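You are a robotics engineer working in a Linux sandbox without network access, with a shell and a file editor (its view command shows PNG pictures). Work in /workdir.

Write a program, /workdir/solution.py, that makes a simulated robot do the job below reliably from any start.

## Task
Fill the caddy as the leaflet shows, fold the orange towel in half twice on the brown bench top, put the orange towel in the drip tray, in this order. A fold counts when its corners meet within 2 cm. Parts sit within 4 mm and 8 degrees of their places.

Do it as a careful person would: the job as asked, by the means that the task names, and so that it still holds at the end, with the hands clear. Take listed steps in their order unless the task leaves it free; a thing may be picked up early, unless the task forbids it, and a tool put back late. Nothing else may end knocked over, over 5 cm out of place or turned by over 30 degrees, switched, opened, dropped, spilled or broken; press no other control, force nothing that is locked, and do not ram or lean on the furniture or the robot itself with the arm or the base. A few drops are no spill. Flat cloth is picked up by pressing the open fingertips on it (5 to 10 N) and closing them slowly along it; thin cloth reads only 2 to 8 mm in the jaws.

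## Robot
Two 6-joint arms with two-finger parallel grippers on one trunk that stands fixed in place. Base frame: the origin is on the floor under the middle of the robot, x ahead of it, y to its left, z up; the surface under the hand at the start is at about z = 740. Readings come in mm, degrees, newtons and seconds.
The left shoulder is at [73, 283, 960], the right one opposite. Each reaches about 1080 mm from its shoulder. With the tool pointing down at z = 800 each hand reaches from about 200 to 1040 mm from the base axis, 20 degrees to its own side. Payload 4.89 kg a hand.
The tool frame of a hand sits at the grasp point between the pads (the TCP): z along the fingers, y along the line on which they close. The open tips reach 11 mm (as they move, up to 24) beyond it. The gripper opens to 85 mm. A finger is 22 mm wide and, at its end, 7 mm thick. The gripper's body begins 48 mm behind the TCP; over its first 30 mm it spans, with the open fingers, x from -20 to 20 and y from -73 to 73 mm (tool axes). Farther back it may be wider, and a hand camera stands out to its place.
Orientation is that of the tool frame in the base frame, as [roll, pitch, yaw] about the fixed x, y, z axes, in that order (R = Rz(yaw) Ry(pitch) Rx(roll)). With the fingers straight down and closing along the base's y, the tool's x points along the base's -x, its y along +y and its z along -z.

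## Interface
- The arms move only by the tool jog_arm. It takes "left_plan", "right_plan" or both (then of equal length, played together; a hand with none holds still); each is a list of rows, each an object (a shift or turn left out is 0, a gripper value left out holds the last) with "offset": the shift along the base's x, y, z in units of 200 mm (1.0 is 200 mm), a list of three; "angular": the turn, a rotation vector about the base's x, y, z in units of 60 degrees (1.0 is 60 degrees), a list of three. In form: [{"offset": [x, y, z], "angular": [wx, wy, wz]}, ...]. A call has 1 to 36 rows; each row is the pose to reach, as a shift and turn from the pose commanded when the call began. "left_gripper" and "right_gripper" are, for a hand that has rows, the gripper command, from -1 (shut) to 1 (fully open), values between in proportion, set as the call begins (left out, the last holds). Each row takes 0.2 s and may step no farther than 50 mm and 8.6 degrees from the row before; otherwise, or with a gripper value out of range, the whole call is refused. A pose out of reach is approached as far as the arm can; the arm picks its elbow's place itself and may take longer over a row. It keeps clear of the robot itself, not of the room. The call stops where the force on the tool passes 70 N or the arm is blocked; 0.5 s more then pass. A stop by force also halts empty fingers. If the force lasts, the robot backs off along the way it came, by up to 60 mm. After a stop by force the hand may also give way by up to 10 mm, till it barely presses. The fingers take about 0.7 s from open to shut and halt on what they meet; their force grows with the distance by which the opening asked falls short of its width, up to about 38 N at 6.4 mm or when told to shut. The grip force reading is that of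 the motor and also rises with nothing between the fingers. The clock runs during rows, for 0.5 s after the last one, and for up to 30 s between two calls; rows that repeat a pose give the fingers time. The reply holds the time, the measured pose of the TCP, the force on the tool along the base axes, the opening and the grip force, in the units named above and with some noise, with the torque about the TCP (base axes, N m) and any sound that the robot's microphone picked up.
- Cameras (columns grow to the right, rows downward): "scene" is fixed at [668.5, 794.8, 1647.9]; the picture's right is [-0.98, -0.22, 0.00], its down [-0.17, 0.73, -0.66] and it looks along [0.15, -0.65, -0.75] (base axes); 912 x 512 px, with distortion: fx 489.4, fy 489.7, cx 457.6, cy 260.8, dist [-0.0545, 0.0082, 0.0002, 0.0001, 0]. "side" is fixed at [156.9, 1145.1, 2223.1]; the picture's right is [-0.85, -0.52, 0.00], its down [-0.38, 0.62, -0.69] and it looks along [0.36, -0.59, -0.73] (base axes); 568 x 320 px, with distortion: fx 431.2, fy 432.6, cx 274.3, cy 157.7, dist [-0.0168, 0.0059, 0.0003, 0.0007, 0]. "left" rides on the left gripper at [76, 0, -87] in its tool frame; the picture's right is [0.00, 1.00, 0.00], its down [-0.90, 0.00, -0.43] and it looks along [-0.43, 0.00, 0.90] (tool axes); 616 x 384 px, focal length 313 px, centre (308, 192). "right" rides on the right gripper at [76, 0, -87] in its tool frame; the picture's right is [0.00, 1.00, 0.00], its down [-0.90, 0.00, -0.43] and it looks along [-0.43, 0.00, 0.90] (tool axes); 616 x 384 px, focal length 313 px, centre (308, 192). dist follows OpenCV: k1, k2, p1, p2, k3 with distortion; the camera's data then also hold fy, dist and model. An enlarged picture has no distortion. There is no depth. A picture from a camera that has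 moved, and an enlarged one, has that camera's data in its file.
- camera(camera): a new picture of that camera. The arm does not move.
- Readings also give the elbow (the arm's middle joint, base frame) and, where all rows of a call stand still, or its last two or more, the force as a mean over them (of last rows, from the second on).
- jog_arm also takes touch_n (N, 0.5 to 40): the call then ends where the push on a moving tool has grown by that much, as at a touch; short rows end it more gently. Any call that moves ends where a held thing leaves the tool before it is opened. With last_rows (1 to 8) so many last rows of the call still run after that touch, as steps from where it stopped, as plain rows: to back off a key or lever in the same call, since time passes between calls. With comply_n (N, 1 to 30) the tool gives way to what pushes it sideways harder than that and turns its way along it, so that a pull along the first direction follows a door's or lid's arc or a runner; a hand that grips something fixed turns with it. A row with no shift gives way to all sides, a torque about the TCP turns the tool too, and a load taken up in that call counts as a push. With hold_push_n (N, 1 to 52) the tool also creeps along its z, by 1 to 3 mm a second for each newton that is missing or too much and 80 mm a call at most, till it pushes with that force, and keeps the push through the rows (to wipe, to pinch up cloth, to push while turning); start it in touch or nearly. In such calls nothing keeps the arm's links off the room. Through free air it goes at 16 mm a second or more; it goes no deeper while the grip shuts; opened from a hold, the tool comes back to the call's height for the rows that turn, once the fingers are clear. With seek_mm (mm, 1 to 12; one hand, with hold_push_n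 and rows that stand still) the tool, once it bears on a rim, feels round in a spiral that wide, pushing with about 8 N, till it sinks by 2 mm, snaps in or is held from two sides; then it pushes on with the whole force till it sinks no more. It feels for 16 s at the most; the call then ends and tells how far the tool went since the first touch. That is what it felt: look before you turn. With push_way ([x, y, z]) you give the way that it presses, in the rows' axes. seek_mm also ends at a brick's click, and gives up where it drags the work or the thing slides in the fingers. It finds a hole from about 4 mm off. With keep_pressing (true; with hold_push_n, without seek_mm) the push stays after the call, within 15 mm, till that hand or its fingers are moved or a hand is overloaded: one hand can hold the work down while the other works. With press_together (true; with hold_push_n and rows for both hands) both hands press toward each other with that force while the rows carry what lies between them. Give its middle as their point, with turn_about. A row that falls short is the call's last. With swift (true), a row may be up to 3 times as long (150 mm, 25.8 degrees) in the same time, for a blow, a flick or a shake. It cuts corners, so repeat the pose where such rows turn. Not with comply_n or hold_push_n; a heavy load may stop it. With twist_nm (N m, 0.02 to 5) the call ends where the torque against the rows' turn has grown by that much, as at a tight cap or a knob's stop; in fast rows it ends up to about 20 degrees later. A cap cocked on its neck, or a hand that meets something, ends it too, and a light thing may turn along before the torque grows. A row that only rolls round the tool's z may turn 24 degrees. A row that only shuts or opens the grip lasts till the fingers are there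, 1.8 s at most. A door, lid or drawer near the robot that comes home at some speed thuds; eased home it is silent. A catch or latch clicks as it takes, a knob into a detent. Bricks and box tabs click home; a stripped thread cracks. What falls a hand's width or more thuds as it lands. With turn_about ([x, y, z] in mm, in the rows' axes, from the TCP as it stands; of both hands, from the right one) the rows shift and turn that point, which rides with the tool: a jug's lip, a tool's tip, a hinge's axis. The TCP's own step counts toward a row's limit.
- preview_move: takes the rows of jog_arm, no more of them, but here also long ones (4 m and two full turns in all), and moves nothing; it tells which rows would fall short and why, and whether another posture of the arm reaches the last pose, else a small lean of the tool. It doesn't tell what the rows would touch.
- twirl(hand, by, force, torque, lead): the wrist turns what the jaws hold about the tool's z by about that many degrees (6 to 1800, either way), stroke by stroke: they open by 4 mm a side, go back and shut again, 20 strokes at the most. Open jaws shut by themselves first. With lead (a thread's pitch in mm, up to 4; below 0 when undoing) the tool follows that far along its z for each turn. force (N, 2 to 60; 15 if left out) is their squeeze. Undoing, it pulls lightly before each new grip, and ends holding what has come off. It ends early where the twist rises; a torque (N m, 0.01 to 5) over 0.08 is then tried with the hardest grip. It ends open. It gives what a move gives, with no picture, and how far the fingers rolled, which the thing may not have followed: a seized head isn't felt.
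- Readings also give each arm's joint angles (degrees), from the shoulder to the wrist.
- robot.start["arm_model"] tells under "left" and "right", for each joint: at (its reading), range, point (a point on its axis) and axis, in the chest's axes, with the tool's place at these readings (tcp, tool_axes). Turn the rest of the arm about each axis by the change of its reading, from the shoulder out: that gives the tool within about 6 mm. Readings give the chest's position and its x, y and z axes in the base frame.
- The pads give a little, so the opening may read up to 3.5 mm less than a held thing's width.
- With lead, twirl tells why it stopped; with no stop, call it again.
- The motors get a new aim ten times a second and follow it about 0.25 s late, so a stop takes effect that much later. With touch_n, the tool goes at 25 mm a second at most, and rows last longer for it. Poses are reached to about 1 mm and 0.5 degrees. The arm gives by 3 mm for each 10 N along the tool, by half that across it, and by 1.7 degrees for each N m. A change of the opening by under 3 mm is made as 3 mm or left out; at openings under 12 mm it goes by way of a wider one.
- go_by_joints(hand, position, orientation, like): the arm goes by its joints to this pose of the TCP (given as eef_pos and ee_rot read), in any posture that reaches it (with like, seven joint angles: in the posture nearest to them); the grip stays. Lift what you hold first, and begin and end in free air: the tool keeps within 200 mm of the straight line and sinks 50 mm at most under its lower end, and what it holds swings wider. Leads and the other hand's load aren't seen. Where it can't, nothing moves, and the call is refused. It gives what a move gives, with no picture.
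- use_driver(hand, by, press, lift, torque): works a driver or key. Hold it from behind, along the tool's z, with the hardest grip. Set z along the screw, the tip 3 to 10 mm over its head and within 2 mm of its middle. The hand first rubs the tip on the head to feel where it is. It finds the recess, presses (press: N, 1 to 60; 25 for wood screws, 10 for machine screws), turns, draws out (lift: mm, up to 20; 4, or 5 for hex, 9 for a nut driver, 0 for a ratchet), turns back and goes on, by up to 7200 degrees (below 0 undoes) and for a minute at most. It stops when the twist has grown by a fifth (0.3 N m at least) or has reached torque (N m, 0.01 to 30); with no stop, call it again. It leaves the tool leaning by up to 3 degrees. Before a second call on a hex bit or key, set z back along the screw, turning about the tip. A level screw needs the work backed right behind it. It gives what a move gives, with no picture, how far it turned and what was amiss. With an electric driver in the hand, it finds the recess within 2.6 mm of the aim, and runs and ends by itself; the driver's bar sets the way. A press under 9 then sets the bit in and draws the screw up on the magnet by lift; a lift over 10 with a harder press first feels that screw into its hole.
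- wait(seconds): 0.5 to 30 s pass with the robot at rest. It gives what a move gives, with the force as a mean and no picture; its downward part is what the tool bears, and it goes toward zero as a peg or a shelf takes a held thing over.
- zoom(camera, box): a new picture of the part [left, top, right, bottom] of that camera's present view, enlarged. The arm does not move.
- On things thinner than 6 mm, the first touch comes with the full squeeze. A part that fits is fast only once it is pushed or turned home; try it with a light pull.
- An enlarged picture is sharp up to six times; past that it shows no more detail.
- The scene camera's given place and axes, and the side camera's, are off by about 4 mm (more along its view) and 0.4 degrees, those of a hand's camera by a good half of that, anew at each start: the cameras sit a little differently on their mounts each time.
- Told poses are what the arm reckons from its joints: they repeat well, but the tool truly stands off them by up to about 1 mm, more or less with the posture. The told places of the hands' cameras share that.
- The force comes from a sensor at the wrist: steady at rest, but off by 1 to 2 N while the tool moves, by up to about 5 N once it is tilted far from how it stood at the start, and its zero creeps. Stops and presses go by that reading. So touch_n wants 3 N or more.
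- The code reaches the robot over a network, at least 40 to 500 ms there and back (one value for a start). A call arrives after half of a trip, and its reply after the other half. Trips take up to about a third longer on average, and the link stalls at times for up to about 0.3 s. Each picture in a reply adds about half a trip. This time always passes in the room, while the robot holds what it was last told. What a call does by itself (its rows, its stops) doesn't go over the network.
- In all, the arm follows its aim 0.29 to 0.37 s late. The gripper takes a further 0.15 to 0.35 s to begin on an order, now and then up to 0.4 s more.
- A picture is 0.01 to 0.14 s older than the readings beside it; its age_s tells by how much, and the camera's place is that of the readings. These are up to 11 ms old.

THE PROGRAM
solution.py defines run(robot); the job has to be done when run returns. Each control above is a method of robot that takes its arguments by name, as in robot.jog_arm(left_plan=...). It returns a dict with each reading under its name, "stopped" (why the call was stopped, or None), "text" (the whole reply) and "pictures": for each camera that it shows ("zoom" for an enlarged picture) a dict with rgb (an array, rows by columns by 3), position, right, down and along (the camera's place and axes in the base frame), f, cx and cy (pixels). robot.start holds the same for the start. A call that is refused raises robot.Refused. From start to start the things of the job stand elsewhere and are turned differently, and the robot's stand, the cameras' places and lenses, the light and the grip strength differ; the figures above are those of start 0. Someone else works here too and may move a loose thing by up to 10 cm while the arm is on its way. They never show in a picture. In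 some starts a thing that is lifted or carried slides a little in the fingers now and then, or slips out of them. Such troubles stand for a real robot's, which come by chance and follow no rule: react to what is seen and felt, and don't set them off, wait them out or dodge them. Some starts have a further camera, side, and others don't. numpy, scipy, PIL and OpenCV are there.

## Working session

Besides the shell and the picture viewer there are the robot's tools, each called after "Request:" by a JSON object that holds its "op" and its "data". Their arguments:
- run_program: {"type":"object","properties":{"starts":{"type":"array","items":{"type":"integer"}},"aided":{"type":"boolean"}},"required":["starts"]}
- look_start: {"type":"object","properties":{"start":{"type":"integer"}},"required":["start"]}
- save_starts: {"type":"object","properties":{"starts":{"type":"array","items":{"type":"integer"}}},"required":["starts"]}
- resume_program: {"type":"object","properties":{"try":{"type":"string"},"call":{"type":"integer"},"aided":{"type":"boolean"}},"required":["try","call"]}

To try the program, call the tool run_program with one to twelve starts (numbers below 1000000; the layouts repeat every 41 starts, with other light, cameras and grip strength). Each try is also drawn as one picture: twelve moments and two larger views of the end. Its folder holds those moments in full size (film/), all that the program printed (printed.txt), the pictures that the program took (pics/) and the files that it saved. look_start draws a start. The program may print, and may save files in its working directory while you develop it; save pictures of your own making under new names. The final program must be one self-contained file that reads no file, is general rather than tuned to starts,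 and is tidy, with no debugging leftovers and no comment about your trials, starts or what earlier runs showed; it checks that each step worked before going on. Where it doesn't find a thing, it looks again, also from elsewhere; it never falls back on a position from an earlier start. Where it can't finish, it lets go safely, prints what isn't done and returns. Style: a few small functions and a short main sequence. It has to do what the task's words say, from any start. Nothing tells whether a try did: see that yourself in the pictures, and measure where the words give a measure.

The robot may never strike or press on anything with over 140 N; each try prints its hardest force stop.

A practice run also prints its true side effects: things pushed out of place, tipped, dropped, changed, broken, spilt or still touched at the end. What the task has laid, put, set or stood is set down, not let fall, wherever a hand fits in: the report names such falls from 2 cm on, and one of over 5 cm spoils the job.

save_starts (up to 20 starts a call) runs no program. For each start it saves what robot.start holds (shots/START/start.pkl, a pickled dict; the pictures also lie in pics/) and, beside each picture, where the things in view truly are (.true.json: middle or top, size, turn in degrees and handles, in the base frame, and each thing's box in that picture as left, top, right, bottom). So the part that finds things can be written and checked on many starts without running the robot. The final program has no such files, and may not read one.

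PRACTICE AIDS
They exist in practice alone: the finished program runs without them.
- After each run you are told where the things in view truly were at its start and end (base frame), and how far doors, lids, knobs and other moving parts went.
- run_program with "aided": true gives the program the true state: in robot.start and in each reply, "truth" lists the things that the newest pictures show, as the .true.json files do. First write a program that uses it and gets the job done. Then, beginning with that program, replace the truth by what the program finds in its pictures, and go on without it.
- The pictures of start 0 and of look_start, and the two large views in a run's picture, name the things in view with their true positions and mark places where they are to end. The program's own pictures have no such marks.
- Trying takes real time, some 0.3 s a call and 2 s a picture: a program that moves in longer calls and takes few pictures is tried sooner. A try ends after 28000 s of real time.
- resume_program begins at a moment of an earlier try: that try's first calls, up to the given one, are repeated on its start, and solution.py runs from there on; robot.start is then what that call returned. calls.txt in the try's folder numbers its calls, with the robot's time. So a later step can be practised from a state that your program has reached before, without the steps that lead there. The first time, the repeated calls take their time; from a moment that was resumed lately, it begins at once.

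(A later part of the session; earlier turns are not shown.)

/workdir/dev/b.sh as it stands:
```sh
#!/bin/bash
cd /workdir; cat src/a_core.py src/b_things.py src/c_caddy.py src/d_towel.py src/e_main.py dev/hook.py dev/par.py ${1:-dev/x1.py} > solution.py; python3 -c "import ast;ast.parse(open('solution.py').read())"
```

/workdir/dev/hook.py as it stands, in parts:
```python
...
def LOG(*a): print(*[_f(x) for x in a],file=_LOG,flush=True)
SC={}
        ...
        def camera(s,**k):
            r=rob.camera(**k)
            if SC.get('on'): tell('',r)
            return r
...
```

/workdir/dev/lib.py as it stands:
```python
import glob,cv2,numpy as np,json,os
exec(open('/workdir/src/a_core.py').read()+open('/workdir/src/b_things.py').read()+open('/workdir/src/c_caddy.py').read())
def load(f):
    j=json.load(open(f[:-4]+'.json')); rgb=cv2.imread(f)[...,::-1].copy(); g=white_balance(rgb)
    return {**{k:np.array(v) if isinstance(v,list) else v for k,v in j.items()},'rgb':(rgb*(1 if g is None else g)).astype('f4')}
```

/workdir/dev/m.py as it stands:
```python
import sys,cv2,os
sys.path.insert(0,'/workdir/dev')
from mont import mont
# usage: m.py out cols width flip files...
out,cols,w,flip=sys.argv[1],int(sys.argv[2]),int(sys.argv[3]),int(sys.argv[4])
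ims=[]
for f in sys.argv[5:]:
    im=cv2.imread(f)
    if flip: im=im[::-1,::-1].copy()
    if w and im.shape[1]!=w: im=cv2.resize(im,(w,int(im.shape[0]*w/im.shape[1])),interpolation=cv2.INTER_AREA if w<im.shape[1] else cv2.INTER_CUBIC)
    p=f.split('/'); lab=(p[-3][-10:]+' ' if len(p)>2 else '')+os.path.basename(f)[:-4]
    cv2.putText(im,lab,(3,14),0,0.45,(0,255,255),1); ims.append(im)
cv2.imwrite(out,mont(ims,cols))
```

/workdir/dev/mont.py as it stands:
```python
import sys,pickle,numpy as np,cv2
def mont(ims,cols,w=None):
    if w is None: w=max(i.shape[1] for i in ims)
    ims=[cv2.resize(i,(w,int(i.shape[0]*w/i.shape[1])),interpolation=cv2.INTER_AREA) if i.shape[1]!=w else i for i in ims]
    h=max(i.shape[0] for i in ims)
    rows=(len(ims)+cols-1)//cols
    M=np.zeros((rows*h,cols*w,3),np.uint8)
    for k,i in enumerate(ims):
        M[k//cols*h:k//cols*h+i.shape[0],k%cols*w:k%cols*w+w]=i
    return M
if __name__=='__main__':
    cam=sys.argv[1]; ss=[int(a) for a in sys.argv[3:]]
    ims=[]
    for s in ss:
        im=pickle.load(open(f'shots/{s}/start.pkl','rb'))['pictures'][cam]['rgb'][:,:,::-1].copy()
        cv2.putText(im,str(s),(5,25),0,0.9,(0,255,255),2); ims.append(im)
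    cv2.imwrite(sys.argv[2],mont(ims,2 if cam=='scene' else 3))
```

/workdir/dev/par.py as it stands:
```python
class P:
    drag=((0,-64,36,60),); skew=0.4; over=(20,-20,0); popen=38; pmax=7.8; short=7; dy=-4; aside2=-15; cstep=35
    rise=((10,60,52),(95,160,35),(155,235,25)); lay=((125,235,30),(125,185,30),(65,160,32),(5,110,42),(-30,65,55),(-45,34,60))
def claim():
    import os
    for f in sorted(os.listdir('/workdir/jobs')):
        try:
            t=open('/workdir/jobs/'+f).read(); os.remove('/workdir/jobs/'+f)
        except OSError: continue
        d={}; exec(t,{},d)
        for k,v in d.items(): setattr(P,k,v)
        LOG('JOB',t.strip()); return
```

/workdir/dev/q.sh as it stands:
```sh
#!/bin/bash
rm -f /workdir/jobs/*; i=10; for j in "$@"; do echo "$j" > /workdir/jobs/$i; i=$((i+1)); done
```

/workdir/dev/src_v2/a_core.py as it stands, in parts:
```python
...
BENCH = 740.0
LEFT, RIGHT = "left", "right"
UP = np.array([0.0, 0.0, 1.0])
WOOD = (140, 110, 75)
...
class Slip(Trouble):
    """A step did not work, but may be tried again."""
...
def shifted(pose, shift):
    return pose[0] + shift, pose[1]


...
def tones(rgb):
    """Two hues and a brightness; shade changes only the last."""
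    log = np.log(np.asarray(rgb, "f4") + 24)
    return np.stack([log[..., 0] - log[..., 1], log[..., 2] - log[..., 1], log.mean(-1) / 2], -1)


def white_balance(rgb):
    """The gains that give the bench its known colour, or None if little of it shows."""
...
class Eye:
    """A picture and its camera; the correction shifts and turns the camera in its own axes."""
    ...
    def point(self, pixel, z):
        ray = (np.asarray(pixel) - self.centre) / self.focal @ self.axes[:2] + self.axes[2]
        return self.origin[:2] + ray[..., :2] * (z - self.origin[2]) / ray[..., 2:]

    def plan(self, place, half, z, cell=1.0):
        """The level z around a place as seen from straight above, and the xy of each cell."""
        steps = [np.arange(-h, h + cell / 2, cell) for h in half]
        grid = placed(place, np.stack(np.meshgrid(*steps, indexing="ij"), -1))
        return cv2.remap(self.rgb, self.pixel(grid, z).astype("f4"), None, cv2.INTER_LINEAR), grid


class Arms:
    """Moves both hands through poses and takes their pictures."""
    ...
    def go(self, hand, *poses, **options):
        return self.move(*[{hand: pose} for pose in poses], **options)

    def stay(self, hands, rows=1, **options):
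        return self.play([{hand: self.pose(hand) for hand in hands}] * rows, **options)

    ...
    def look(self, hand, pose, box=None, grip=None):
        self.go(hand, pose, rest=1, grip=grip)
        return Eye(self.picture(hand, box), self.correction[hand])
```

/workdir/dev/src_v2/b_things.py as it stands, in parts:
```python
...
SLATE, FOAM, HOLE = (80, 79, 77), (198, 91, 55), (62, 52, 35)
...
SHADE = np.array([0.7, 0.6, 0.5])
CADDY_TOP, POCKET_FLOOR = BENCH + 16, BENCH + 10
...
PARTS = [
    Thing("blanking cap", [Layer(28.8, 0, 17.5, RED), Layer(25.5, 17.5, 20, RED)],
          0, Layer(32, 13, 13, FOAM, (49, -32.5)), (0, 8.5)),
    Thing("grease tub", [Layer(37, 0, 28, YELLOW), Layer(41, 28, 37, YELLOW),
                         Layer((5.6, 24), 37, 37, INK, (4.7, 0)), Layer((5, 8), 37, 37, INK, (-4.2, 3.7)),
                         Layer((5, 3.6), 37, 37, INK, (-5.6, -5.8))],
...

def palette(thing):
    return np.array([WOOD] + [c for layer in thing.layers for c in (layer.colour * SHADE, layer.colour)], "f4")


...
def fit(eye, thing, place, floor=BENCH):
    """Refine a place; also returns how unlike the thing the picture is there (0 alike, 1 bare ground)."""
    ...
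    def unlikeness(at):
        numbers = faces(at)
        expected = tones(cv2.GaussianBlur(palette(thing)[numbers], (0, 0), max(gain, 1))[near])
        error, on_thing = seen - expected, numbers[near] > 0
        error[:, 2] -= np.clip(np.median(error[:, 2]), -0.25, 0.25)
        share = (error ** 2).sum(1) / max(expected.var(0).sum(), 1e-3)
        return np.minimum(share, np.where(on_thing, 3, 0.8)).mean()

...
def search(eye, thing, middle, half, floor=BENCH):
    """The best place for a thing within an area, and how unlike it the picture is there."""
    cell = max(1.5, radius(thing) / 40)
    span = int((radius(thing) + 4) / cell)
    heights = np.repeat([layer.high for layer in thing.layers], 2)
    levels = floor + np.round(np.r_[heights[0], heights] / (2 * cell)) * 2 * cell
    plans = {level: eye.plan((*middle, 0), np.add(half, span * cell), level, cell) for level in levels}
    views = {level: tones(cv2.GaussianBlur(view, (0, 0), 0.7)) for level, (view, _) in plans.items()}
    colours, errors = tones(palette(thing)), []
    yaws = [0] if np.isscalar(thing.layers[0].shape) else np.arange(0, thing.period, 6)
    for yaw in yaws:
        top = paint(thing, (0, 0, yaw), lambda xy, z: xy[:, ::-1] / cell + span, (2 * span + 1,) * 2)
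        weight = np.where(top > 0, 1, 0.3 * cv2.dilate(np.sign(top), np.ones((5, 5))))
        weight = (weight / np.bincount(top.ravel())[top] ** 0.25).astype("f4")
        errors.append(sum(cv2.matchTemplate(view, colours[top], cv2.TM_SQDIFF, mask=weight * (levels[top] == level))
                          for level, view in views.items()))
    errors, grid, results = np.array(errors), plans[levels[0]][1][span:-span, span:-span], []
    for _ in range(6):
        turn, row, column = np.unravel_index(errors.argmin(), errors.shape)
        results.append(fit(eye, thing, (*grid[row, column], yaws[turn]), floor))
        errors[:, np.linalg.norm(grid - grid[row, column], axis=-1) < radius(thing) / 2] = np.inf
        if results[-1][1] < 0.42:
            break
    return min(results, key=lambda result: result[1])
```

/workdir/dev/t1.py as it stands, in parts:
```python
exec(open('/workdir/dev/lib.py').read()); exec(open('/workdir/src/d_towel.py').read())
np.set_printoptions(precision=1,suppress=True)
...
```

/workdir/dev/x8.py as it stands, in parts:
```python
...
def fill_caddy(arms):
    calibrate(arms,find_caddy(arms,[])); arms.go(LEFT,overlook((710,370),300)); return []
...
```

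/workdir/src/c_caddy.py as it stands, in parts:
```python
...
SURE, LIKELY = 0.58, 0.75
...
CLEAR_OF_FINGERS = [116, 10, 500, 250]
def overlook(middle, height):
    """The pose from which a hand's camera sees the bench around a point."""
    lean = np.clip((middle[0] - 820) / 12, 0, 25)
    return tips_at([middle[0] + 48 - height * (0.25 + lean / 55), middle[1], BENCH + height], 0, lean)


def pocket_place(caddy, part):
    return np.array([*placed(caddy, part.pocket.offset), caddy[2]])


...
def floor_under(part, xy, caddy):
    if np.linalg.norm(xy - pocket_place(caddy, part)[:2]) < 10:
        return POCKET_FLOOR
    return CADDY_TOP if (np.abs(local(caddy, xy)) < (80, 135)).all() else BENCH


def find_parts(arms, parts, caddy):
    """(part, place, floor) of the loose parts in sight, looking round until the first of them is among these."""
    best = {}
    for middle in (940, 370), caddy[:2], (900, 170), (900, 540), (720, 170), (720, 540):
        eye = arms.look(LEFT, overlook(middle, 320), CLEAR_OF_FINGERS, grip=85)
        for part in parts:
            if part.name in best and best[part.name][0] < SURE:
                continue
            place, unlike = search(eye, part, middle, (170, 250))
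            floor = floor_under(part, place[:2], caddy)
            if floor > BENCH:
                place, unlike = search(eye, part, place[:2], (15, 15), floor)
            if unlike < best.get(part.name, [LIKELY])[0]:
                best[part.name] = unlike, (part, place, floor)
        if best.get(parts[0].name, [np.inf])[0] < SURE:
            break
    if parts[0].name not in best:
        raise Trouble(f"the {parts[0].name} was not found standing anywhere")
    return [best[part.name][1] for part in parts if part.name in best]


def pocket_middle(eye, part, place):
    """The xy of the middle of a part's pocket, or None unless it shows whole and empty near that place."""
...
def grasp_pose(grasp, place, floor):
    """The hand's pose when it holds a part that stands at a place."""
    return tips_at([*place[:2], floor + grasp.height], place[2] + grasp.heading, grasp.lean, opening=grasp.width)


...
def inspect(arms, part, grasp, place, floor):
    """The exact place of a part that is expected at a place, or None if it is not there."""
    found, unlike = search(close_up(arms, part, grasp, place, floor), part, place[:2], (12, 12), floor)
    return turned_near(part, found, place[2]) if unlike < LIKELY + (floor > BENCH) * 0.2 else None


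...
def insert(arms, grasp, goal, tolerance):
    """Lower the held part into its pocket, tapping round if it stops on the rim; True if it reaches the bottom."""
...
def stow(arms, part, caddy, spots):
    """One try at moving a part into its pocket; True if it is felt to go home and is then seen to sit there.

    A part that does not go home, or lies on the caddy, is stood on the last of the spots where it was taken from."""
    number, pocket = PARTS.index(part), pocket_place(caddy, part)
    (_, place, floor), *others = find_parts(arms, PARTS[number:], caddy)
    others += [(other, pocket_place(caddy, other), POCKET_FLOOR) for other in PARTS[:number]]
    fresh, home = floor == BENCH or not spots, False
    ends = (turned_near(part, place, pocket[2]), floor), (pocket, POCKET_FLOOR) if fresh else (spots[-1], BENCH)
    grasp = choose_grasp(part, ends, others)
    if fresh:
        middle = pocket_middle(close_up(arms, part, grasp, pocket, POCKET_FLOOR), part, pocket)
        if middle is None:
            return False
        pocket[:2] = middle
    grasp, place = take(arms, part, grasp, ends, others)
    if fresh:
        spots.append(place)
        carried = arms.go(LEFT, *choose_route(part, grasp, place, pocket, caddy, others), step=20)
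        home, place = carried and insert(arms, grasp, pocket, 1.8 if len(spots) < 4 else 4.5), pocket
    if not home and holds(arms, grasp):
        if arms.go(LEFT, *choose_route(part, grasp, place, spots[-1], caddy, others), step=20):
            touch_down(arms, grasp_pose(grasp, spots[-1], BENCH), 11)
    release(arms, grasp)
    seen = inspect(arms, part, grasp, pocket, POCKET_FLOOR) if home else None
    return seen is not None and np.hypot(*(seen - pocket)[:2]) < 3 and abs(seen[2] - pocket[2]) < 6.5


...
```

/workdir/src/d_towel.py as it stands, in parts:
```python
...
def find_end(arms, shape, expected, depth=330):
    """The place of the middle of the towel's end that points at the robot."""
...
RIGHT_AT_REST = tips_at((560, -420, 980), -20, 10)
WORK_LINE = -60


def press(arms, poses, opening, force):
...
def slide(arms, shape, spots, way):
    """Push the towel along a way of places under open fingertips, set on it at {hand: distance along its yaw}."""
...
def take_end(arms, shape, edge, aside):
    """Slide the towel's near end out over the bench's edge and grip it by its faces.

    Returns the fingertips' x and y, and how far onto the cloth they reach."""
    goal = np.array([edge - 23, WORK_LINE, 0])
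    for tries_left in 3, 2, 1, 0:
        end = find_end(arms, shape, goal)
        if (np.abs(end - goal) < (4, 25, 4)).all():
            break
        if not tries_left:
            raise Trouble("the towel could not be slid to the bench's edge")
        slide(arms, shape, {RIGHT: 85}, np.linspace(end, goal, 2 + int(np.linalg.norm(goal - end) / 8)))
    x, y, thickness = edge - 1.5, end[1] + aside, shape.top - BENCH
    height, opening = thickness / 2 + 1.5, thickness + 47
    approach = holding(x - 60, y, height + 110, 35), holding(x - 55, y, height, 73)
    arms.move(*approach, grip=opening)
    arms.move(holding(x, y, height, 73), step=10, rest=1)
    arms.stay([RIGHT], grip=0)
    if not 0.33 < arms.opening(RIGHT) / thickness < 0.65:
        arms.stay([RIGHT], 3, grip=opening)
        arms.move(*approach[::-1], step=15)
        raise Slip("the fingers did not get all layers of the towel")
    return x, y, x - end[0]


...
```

```bash
cd /workdir && P=runs/119_start298/pics; python3 dev/m.py v/a.png 4 400 0 $P/178_left.png $P/180_zoom.png $P/182_zoom.png $P/184_zoom.png $P/196_left.png $P/198_zoom.png $P/200_zoom.png $P/203_zoom.png $P/205_zoom.png $P/207_zoom.png $P/210_zoom.png $P/212_zoom.png; ls $P | grep png | sed -n '30,48p' | tr '\n' ' '; sed -n '150,185p' runs/119_start298/calls.txt | tr '\n' ';'
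```

```text
102_zoom.png 105_zoom.png 107_zoom.png 118_zoom.png 121_left.png 123_zoom.png 126_zoom.png 128_zoom.png 137_left.png 139_zoom.png 142_zoom.png 144_zoom.png 155_zoom.png 157_left.png 160_zoom.png 162_zoom.png 164_zoom.png 175_zoom.png 178_left.png 150 350.9 s jog_arm;151 351.0 s zoom;152 353.4 s jog_arm;153 353.6 s zoom;154 358.7 s jog_arm;155 360.9 s jog_arm;156 362.4 s jog_arm;157 370.6 s jog_arm;158 371.8 s jog_arm;159 373.5 s jog_arm;160 375.2 s jog_arm;161 376.4 s jog_arm;162 379.9 s jog_arm;163 380.1 s camera;164 386.1 s jog_arm;165 386.2 s zoom;166 396.2 s jog_arm;167 396.3 s zoom;168 404.1 s jog_arm;169 404.2 s zoom;170 412.3 s jog_arm;171 412.4 s zoom;172 420.8 s jog_arm;173 420.9 s zoom;174 430.5 s jog_arm;175 430.8 s zoom;176 440.6 s jog_arm;177 440.7 s zoom;178 444.1 s jog_arm;179 444.3 s camera;180 450.8 s jog_arm;181 450.9 s zoom;182 460.8 s jog_arm;183 460.9 s zoom;184 467.9 s jog_arm;185 468.1 s zoom;
```

View /workdir/v/a.png

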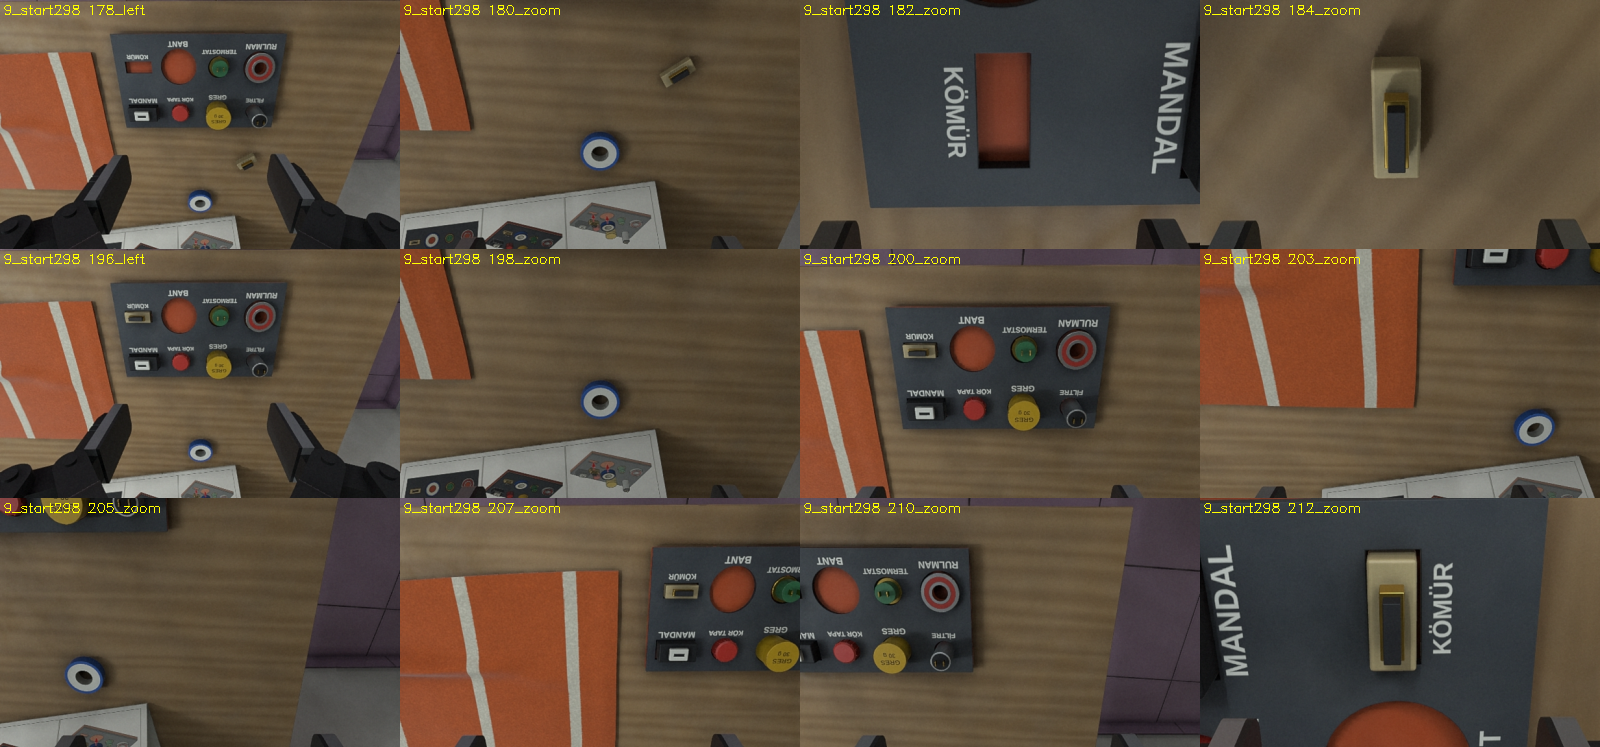

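```bash
cd /workdir && cat > dev/t2b.py <<'F'
exec(open('/workdir/dev/lib.py').read())
np.set_printoptions(precision=1,suppress=True)
d='/workdir/runs/119_start298/pics/'
caddy=np.array([710,370,0.]); part=PARTS[6]; pk=pocket_place(caddy,part)
Z=sorted(glob.glob(d+'*_zoom.png')); g=np.ones(3)
for f in Z:
    n=int(f[-12:-9]); raw=cv2.imread(f)[...,::-1].copy(); w=white_balance(raw)
    if w is not None: g=w
    if n in (200,207,212,230,248):
        p=load(f); p['rgb']=(raw*g).astype('f4'); eye=Eye(p)
        print(n,g,w, search(eye,part,pk[:2],(12,12),POCKET_FLOOR))
        W=WOOD; WOOD=SLATE
        print('   slate', search(eye,part,pk[:2],(12,12),POCKET_FLOOR)); WOOD=W
        if n==212:
            v,_=eye.plan(pk,(20,35),POCKET_FLOOR+14,0.2); cv2.imwrite('/workdir/v/a.png',cv2.resize(v,None,fx=2,fy=2).clip(0,255).astype('u1')[...,::-1]); print(v[100,::15].astype(int), v[::12,90].astype(int))
F
python3 dev/t2b.py
```

```text
200 [1.5 1.4 1.3] [1.5 1.4 1.3] (array([679. , 271.2,  -0.3]), np.float64(0.9626781739982078))
   slate (array([679. , 271.2,  -0.3]), np.float64(0.4650556100151807))
207 [1.3 1.3 1.2] [1.3 1.3 1.2] (array([678.3, 268.5,   0. ]), np.float64(0.697194839071302))
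   slate (array([678.3, 268.5,   0. ]), np.float64(0.39019349030666545))
212 [1.4 1.3 1.2] None (array([681. , 270.9,   0. ]), np.float64(0.6603329819050131))
   slate (array([681. , 270.9,   0. ]), np.float64(0.35304669230068014))
[[ 80  81  82]
 [ 77  79  79]
 [ 74  73  75]
 [ 65  68  68]
 [115  99  72]
 [250 221 165]
 [198 173 122]
 [174 150 106]
 [159 115  46]
 [ 49  46  41]
 [ 52  52  51]
 [ 53  52  51]
 [ 48  48  47]
 [ 48  47  47]
 [ 48  46  46]
 [ 49  47  49]
 [ 47  47  46]
 [141 123  94]
 [ 40  39  40]
 [ 60  60  59]
 [ 73  73  71]
 [ 73  74  73]
 [126  55  29]
 [178  74  41]] [[ 77  79  78]
 [ 75  76  73]
 [ 99  99  91]
 [206 198 182]
 [ 74  73  73]
 [ 20   3   0]
 [207 182 127]
 [202 176 123]
 [206 177 125]
 [197 172 119]
 [200 175 123]
 [201 176 123]
 [ 34  34  32]
 [ 60  61  59]
 [ 65  64  65]
 [ 73  72  73]
 [ 71  74  71]]
230 [1.3 1.2 1. ] [1.3 1.2 1. ] (array([679.4, 273.1,  -0.3]), np.float64(0.6565335222115967))
   slate (array([679.4, 273.1,  -0.3]), np.float64(0.3174030568618787))
248 [1.3 1.2 1. ] [1.3 1.2 1. ] (array([679.8, 273.2,  -0.6]), np.float64(0.6495373984401887))
   slate (array([679.8, 273.2,  -0.6]), np.float64(0.3152183603753651))
```

View /workdir/v/a.png

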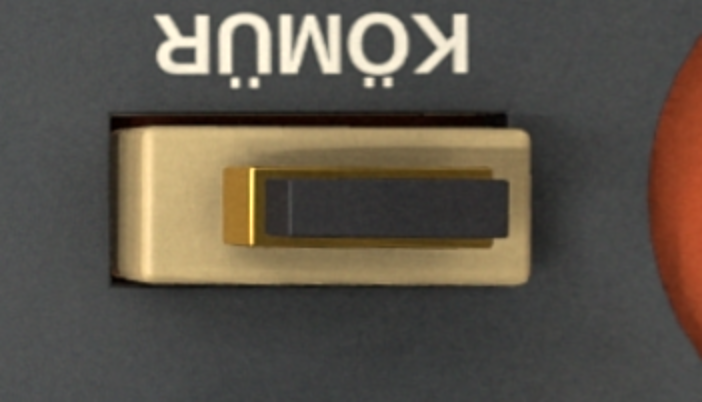

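```bash
cd /workdir && nproc && cat > dev/t3.py <<'F'
exec(open('/workdir/dev/lib.py').read())
import sys,collections
from multiprocessing import Pool
cv2.setNumThreads(1)
caddy=np.array([710,370,0.])
def work(d):
    global WOOD
    out=[]; g=np.ones(3)
    for f in sorted(glob.glob(d+'/pics/*_zoom.png')+glob.glob(d+'/pics/*_left.png')):
        raw=cv2.imread(f)[...,::-1].copy(); w=white_balance(raw)
        if w is not None: g=w
        p=load(f); p['rgb']=(raw*g).astype('f4'); eye=Eye(p)
        if p['f']<520 or eye.origin[2]>1000: continue
        c=eye.point(np.array(raw.shape[1::-1])/2,POCKET_FLOOR+12)
        for part in PARTS:
            pk=pocket_place(caddy,part)
            if np.hypot(*(c-pk[:2]))<18:
                empty=pocket_middle(eye,part,pk) is not None
                a=search(eye,part,pk[:2],(12,12),POCKET_FLOOR)
                W=WOOD; WOOD=SLATE; b=search(eye,part,pk[:2],(12,12),POCKET_FLOOR); WOOD=W
                out.append((part.name,empty,a[1],b[1],np.hypot(*(a[0]-b[0])[:2]),np.hypot(*(b[0]-pk)[:2]),f))
    return out
R=sum(Pool().map(work,sorted(sum([glob.glob(f'/workdir/runs/{n}_*') for n in sys.argv[1:]],[]))),[])
for part in PARTS:
    for e in False,True:
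        r=np.array([x[2:6] for x in R if x[0]==part.name and x[1]==e])
        if len(r): print('%-15s empty=%d n=%2d wood %.2f..%.2f slate %.2f..%.2f  dpos max %.1f off max %.1f'%(part.name,e,len(r),r[:,0].min(),r[:,0].max(),r[:,1].min(),r[:,1].max(),r[:,2].max(),r[:,3].max()))
F
time python3 dev/t3.py 119; grep -l "Trouble\|slip\|drop" dev/x*.py; head -c 1500 dev/x3.py
```

```text
2
Still running in the background as job /tmp/bash_jobs.1000/4b5f99e8ff0e (pid 15907).
```

```bash
ps aux --sort=-%cpu | head -5; kill -- -$(cat /tmp/bash_jobs.1000/4b5f99e8ff0e/pid)
```

```text
USER       PID %CPU %MEM    VSZ   RSS TTY      STAT START   TIME COMMAND
root      5352  0.6  0.0      0     0 ?        I    Dec25   4:21 [kdamond.0]
```

```bash
cd /workdir && sed -i 's/a=search(eye,part,pk\[:2\],(12,12),POCKET_FLOOR)/a=fit(eye,part,pk,POCKET_FLOOR)/; s/b=search(eye,part,pk\[:2\],(12,12),POCKET_FLOOR)/b=fit(eye,part,pk,POCKET_FLOOR)/' dev/t3.py && export OMP_NUM_THREADS=1 OPENBLAS_NUM_THREADS=1 && time timeout 560 python3 dev/t3.py 119
```

```text
blanking cap    empty=0 n= 7 wood 0.33..0.40 slate 0.14..0.19  dpos max 0.0 off max 5.2
blanking cap    empty=1 n=15 wood 0.39..2.32 slate 0.17..1.51  dpos max 32.1 off max 10.6
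grease tub      empty=0 n=10 wood 0.49..0.77 slate 0.25..0.44  dpos max 0.2 off max 6.1
grease tub      empty=1 n=11 wood 1.67..2.81 slate 2.32..2.94  dpos max 85.7 off max 42.6
mains filter    empty=0 n=10 wood 0.43..0.65 slate 0.26..0.50  dpos max 0.1 off max 5.7
mains filter    empty=1 n=10 wood 0.84..1.09 slate 0.62..1.12  dpos max 22.4 off max 26.4
thermostat      empty=0 n=10 wood 0.39..0.52 slate 0.22..0.36  dpos max 0.1 off max 4.5
thermostat      empty=1 n=10 wood 1.50..2.75 slate 1.21..2.16  dpos max 57.7 off max 40.0
sealed bearing  empty=0 n= 1 wood 0.52..0.52 slate 0.35..0.35  dpos max 0.0 off max 2.4
sealed bearing  empty=1 n=22 wood 0.47..1.75 slate 0.30..1.54  dpos max 0.4 off max 7.6
door catch      empty=0 n= 9 wood 0.34..0.48 slate 0.26..0.51  dpos max 0.1 off max 4.6
door catch      empty=1 n=11 wood 0.43..2.12 slate 0.34..1.37  dpos max 48.5 off max 39.9
motor brush     empty=0 n=13 wood 0.71..0.88 slate 0.37..0.46  dpos max 0.2 off max 3.4
motor brush     empty=1 n=12 wood 0.76..2.46 slate 0.40..2.22  dpos max 43.5 off max 44.6
tape reel       empty=1 n=21 wood 0.31..1.47 slate 0.23..1.60  dpos max 54.2 off max 46.0
real	3m9.242s
user	5m13.170s
sys	0m1.366s
```

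```bash
cd /workdir && cp -r src dev/src_v3 && python3 - <<'F'
p='src/b_things.py'; s=open(p).read()
s=s.replace('''def palette(thing):
    return np.array([WOOD] + [c for layer in thing.layers for c in (layer.colour * SHADE, layer.colour)], "f4")
''','''def palette(thing, floor):
    """The colour of the ground, then those of each layer's side and top."""
    ground = SLATE if floor > BENCH else WOOD
    return np.array([ground] + [c for layer in thing.layers for c in (layer.colour * SHADE, layer.colour)], "f4")
''')
s=s.replace("palette(thing)[numbers]","palette(thing, floor)[numbers]").replace("tones(palette(thing))","tones(palette(thing, floor))")
open(p,'w').write(s)
p='src/c_caddy.py'; s=open(p).read()
old=s[s.index('def find_parts'):s.index('            if unlike < best.get(part.name, [LIKELY])')]
new='''def find_parts(arms, parts, caddy, lifted):
    """(part, place, floor) of the loose parts in sight, looking round until the first of them is among these.

    If that one has been lifted before, the caddy's top is searched too."""
    middles = (940, 370), caddy[:2], (900, 170), (900, 540), (720, 170), (720, 540)
    areas, best = [(middle, (170, 250), BENCH) for middle in middles], {}
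    if lifted:
        areas.insert(1, (caddy[:2], (85, 140), CADDY_TOP))
    for middle, half, level in areas:
        eye = arms.look(LEFT, overlook(middle, 320), CLEAR_OF_FINGERS, grip=85)
        for part in parts:
            if part.name in best and best[part.name][0] < SURE:
                continue
            place, unlike = search(eye, part, middle, half, level)
            floor = floor_under(part, place[:2], caddy)
            if floor != level:
                place, unlike = search(eye, part, place[:2], (15, 15), floor)
'''
s=s.replace(old,new)
s=s.replace("if unlike < LIKELY + (floor > BENCH) * 0.2 else None","if unlike < LIKELY else None")
s=s.replace("find_parts(arms, PARTS[number:], caddy)","find_parts(arms, PARTS[number:], caddy, bool(spots))")
open(p,'w').write(s)
F
cat > dev/t4.py <<'F'
exec(open('/workdir/dev/lib.py').read())
import sys,time
from multiprocessing import Pool
cv2.setNumThreads(1)
caddy=np.array([710,370,0.])
def work(d):
    out=[]; seen=set()
    for f in sorted(glob.glob(d+'/pics/*_left.png'))[5:]:
        eye=Eye(load(f))
        if abs(eye.origin[2]-1091)>25: continue
        n=sum(fit(eye,p,pocket_place(caddy,p),POCKET_FLOOR)[1]<0.55 for p in PARTS)
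        if n in seen: continue
        seen.add(n)
        for k in (n-1,n):
            if 0<=k<8:
                part=PARTS[k]; t=time.time(); pl,u=search(eye,part,caddy[:2],(85,140),CADDY_TOP); fl=floor_under(part,pl[:2],caddy)
                if fl!=CADDY_TOP: pl,u=search(eye,part,pl[:2],(15,15),fl)
                out.append((part.name,k<n,u,fl,time.time()-t))
    return out
R=sum(Pool().map(work,sorted(sum([glob.glob(f'/workdir/runs/{n}') for n in sys.argv[1:]],[]))),[])
for part in PARTS:
    for e in True,False:
        r=[x for x in R if x[0]==part.name and x[1]==e]
        if len(r): print('%-15s there=%d'%(part.name,e),*['%.2f%s'%(x[2],{740:'b',750:'p',756:'t'}[x[3]]) for x in r],'t=%.0f'%max(x[4] for x in r))
F
export OMP_NUM_THREADS=1 OPENBLAS_NUM_THREADS=1 && time timeout 570 python3 dev/t4.py 119_start28[79] 119_start29[18] 119_start3[01]4
```

```text
blanking cap    there=1 0.19p 0.17p 0.20p 0.19p 0.15p 0.19p t=0
blanking cap    there=0 0.82t 0.83t 0.79t 0.76t 0.80t 0.77t t=1
grease tub      there=1 0.20p 0.27t 0.24p 0.22p 0.18p 0.20p t=1
grease tub      there=0 0.28b 0.28b 0.27b 2.03b 0.30b 0.82b t=13
mains filter    there=1 0.32p 0.38t 0.33p 0.38p 0.28p 0.36p t=1
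mains filter    there=0 1.18t 1.05t 1.06t 1.09t 1.15t 1.09t t=4
thermostat      there=1 0.18p 0.19p 0.20p 0.21p 0.21p 0.21p t=1
thermostat      there=0 1.46b 1.33b 1.11b 1.44b 1.45b 1.42b t=10
sealed bearing  there=1 0.19p 0.23p 0.22p 0.28p 0.20p 0.26p t=0
sealed bearing  there=0 0.87b 0.77b 0.98b 1.03b 0.85b 1.02b t=4
door catch      there=1 0.25p 0.26p 0.21p 0.29p 0.24p 0.27p t=1
door catch      there=0 0.71t 0.74t 0.75t 0.72t 0.70t 0.73t t=2
motor brush     there=1 0.30p 0.31p 0.34p 0.34p 0.35p 0.37p t=5
motor brush     there=0 0.73b 0.75b 0.71b 0.71b 0.71b 0.80b t=5
tape reel       there=0 0.92t 0.95t 0.91t 0.95t 0.96t 0.98t t=1
real	3m22.803s
user	6m5.556s
sys	0m0.269s
```

```bash
cd /workdir && python3 - <<'F'
p='src/d_towel.py'; s=open(p).read()
old=s[s.index("    for tries_left in 3, 2, 1, 0:"):s.index("    x, y, thickness = edge - 1.5")]
new='''    for tolerance in 4, 4, 6, 8:
        end = find_end(arms, shape, goal)
        if (np.abs(end - goal) < (tolerance, 25, tolerance)).all():
            break
        beyond = goal + (CLOTH_GIVE * np.sign(goal[0] - end[0]), 0, 0)
        slide(arms, shape, {RIGHT: 85}, np.linspace(end, beyond, 2 + int(np.linalg.norm(beyond - end) / 8)))
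    else:
        raise Slip("the towel could not be slid to the bench's edge")
'''
s=s.replace(old,new).replace("WORK_LINE = -60\n","WORK_LINE = -60\nCLOTH_GIVE = 2.5\n")
open(p,'w').write(s)
F
sed -i 's/drag=((0,-64,36,60),)/drag=None/' dev/par.py; cat dev/x1.py; for i in 3 4 5 6 7 8 9; do echo "--- x$i"; head -c 700 dev/x$i.py; done
```

```text
_run=run
def run(robot):
    claim(); _run(robot)
--- x3
_run=run
def fill_caddy(arms):
    calibrate(arms,find_caddy(arms,[])); arms.go(LEFT,overlook((710,370),300)); return []
def second_fold(arms, edge):
    import random
    x, y, depth = take_end(arms, STRIP, edge, -5)
    free = STRIP.sides[1] - depth
    rise = (0, 60, 50), (-25, 210, 20), (-45, free + 3, 0)
    carry(arms, *[holding(x + ahead, y, height, lean) for ahead, height, lean in rise], step=25, rest=4)
    V=list(P.variants); random.Random(int(x*1000+y*77777)).shuffle(V)
    for drape,twist,side in V:
        top=min(free-127,free-drape)
        way=[holding(x-45,y+side,free+3,0,twist),holding(x-45,y+side,free+3-drape,0,twist)]
        carry(arms,*way,step=25,rest=3)
        way=[h--- x4
_insert=insert; _stow=stow
def stow(arms,part,caddy,spots):
    SC['first']=not spots; SC['mode']=(PARTS.index(part)+P.phase)%3; SC['name']=part.name
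    try: r=_stow(arms,part,caddy,spots)
    except Slip: r=False
    t=[t for t in arms.robot.camera(camera=LEFT)['truth'] if t['name']==part.name]
    if t: LOG('STATE',part.name.split()[-1],'m%d'%SC['mode'],int(r),(t[0]['centre'][:2]-pocket_place(caddy,part)[:2]).round(1),'T%d'%t[0]['tilt'])
    return r
def insert(arms,grasp,goal,tol):
    if not SC['first']: return _insert(arms,grasp,goal,tol)
    ax=about('z',goal[2]+grasp.heading)
    if SC['mode']==0: return _insert(arms,grasp,goal+ax.apply([3,0,0]),tol)
    if SC['mode']==1 or 'filter' --- x5
def run(robot):
    claim(); arms=Arms(Spy(robot)); SC['on']=1
    arms.go(RIGHT,RIGHT_AT_REST)
    smooth(arms,find_towel(arms,FLAT))
    C=T(arms,'flat')[:,:2]
    right,left=C[:2].mean(0),C[2:].mean(0)
    place = np.array([*(left + right) / 2, np.degrees(np.arctan2(right[0] - left[0], left[1] - right[1]))])
    span = np.linalg.norm(left - right) - 2*P.inset
    poses=both_hands(place, FLAT, span, opening=P.popen)
    poses={LEFT:shifted(poses[LEFT],[P.dl,0,0]),RIGHT:shifted(poses[RIGHT],[P.dr,0,0])}
    press(arms, poses, P.popen, P.pforce)
    arms.stay([LEFT, RIGHT], 4, grip=0, hold_push_n=P.pforce)
    o=arms.opening(LEFT), arms.opening(RIGHT)
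    D=T(arms,'pinched')[:,:2]-C
    way --- x6
def run(robot):
    claim(); arms=Arms(Spy(robot)); SC['on']=1
    L=open('/workdir/runs/'+P.src+'/log.txt').read().split('\n')
    arms.correction[LEFT]=np.array([l for l in L if l.startswith('calibrate')][0].split('[')[2].split()[:6],float)
    edge=float([l for l in L if l.startswith('edge')][0].split()[1])
    if P.stage<=2:
        LOG('@turned'); second_fold(arms,edge)
    LOG('@fold2'); into_tray(arms,edge)
--- x7
def run(robot):
    claim(); arms=Arms(Spy(robot)); SC['on']=1
    L=open('/workdir/runs/'+P.src+'/log.txt').read().split('\n')
    arms.correction[LEFT]=np.array([l for l in L if l.startswith('calibrate')][0].split('[')[2].split()[:6],float)
    edge=float([l for l in L if l.startswith('edge')][0].split()[1])
    tray = find_tray(arms).place
    arms.go(RIGHT, RIGHT_AT_REST)
    end = overhang(arms, STACK, (edge - P.over2, -60, 0))
    x, y = edge + P.x2, end[1] + P.aside2
    T(arms,'before',([x+80,y-60,755],150))
    take_end(arms, x, y, BENCH + P.z2, P.open2, P.lean2)
    depth = x - end[0]
    arms.go(RIGHT, holding(x + 10, y, BENCH + 60, 52), holding(x + 95, y, BENCH + 160, 35), holdin--- x8
_run=run
def fill_caddy(arms):
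    calibrate(arms,find_caddy(arms,[])); arms.go(LEFT,overlook((710,370),300)); return []
def nudge(arms,corner,push,inset,z,side=False,opening=0):
    if side: corner=(corner[0],corner[1],corner[2]); way=[((inset,y),h) for y,h in ((-22,70),(-22,z),(push-7,z),(-16,z),(-20,70))]
    else: way=[((x,inset),h) for x,h in ((-28,70),(-28,z),(push-11,z),(-22,z),(-26,70))]
    poses=[tips_at([*placed(corner,xy),TRAY_FLOOR+h],corner[2],opening=opening) for xy,h in way]
    arms.go(RIGHT,poses[0],grip=opening or 1)
    arms.go(RIGHT,poses[1],step=20,rest=1)
    arms.go(RIGHT,poses[2],step=5,rest=2)
    arms.go(RIGHT,*poses[3:],step=20)
_put=put_in_tray
def put_in_tray(ar--- x9
def run(robot):
    claim(); arms=Arms(robot); p,R=arms.pose(RIGHT); x,y,_=p+R.apply(UP)*tip_reach(0); free=426-20.5
    arms.stay([RIGHT], grip=P.g); o=[arms.opening(RIGHT),arms.reading['right_grip_force']]
    rise = [(0, 60, 50), (-25, 210, 20), (-45, free + 3, 0, 10)]
    lower = [(-45, 205, 0, 10)]
    trail = [(15, 195, 0, 10), (155, 200, 0, 3), (free - 84, 185, 8)]
    for way in rise, lower, trail:
        carry(arms, *holding_along(x, y, way), step=25, rest=3); o.append(arms.opening(RIGHT))
    C=tell('',robot.camera(camera='scene')); print('g',P.g,o,'c1-c0',(C[1]-C[0]).round(),'c0',C[0],'c2',C[2],'c3',C[3])
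```

```bash
cd /workdir && cat dev/x4.py; grep -n "find_parts" dev/hook.py
```

```text
_insert=insert; _stow=stow
def stow(arms,part,caddy,spots):
    SC['first']=not spots; SC['mode']=(PARTS.index(part)+P.phase)%3; SC['name']=part.name
    try: r=_stow(arms,part,caddy,spots)
    except Slip: r=False
    t=[t for t in arms.robot.camera(camera=LEFT)['truth'] if t['name']==part.name]
    if t: LOG('STATE',part.name.split()[-1],'m%d'%SC['mode'],int(r),(t[0]['centre'][:2]-pocket_place(caddy,part)[:2]).round(1),'T%d'%t[0]['tilt'])
    return r
def insert(arms,grasp,goal,tol):
    if not SC['first']: return _insert(arms,grasp,goal,tol)
    ax=about('z',goal[2]+grasp.heading)
    if SC['mode']==0: return _insert(arms,grasp,goal+ax.apply([3,0,0]),tol)
    if SC['mode']==1 or 'filter' in SC['name']:
        global TAPS
        keep=TAPS; TAPS=TAPS[:3]; r=_insert(arms,grasp,goal+ax.apply([-7,0,0]),tol); TAPS=keep; return r
    touch_down(arms,shifted(grasp_pose(grasp,goal,POCKET_FLOOR),ax.apply([-3,0,0])),13); arms.stay([LEFT],3,grip=grasp.width+9); return False
def run(robot):
    claim(); arms=Arms(robot); print(fill_caddy(arms))
57:_wrap('find_parts',post=lambda r,*a:['parts',*['%s@%.0f,%.0f'%(p.name[-4:],*x[:2]) for p,x,f in r]])
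```

```bash
cd /workdir && cat > dev/x10.py <<'F'
_insert=insert; _stow=stow
def stow(arms,part,caddy,spots):
    SC['first']=not spots; SC['mode']=(PARTS.index(part)+P.phase)%3; SC['name']=part.name
    try: r=_stow(arms,part,caddy,spots)
    except Slip: r=False
    t=[t for t in arms.robot.camera(camera=LEFT)['truth'] if t['name']==part.name]
    if t: LOG('STATE',part.name.split()[-1],'m%d'%SC['mode'],int(r),(t[0]['centre'][:2]-pocket_place(caddy,part)[:2]).round(1),'T%d'%t[0]['tilt'])
    return r
_route=choose_route
def choose_route(*a):
    r=_route(*a)
    if SC['first'] and not SC.get('cut')==SC['name']:
        SC['cut']=SC['name']
        return r[:[None,-2,-4][SC['mode']]] or r[:1]
    return r
def insert(arms,grasp,goal,tol):
    if not SC['first']: return _insert(arms,grasp,goal,tol)
    if SC['mode']==0: arms.go(LEFT,shifted(grasp_pose(grasp,goal,POCKET_FLOOR),UP*9),rest=1)
    arms.stay([LEFT],3,grip=grasp.width+9); return False
def run(robot):
    claim(); arms=Arms(robot); print(fill_caddy(arms))
F
dev/b.sh dev/x10.py; dev/q.sh phase=0 phase=1 phase=2 phase=0 phase=1 phase=2
```

```text
(no output)
```

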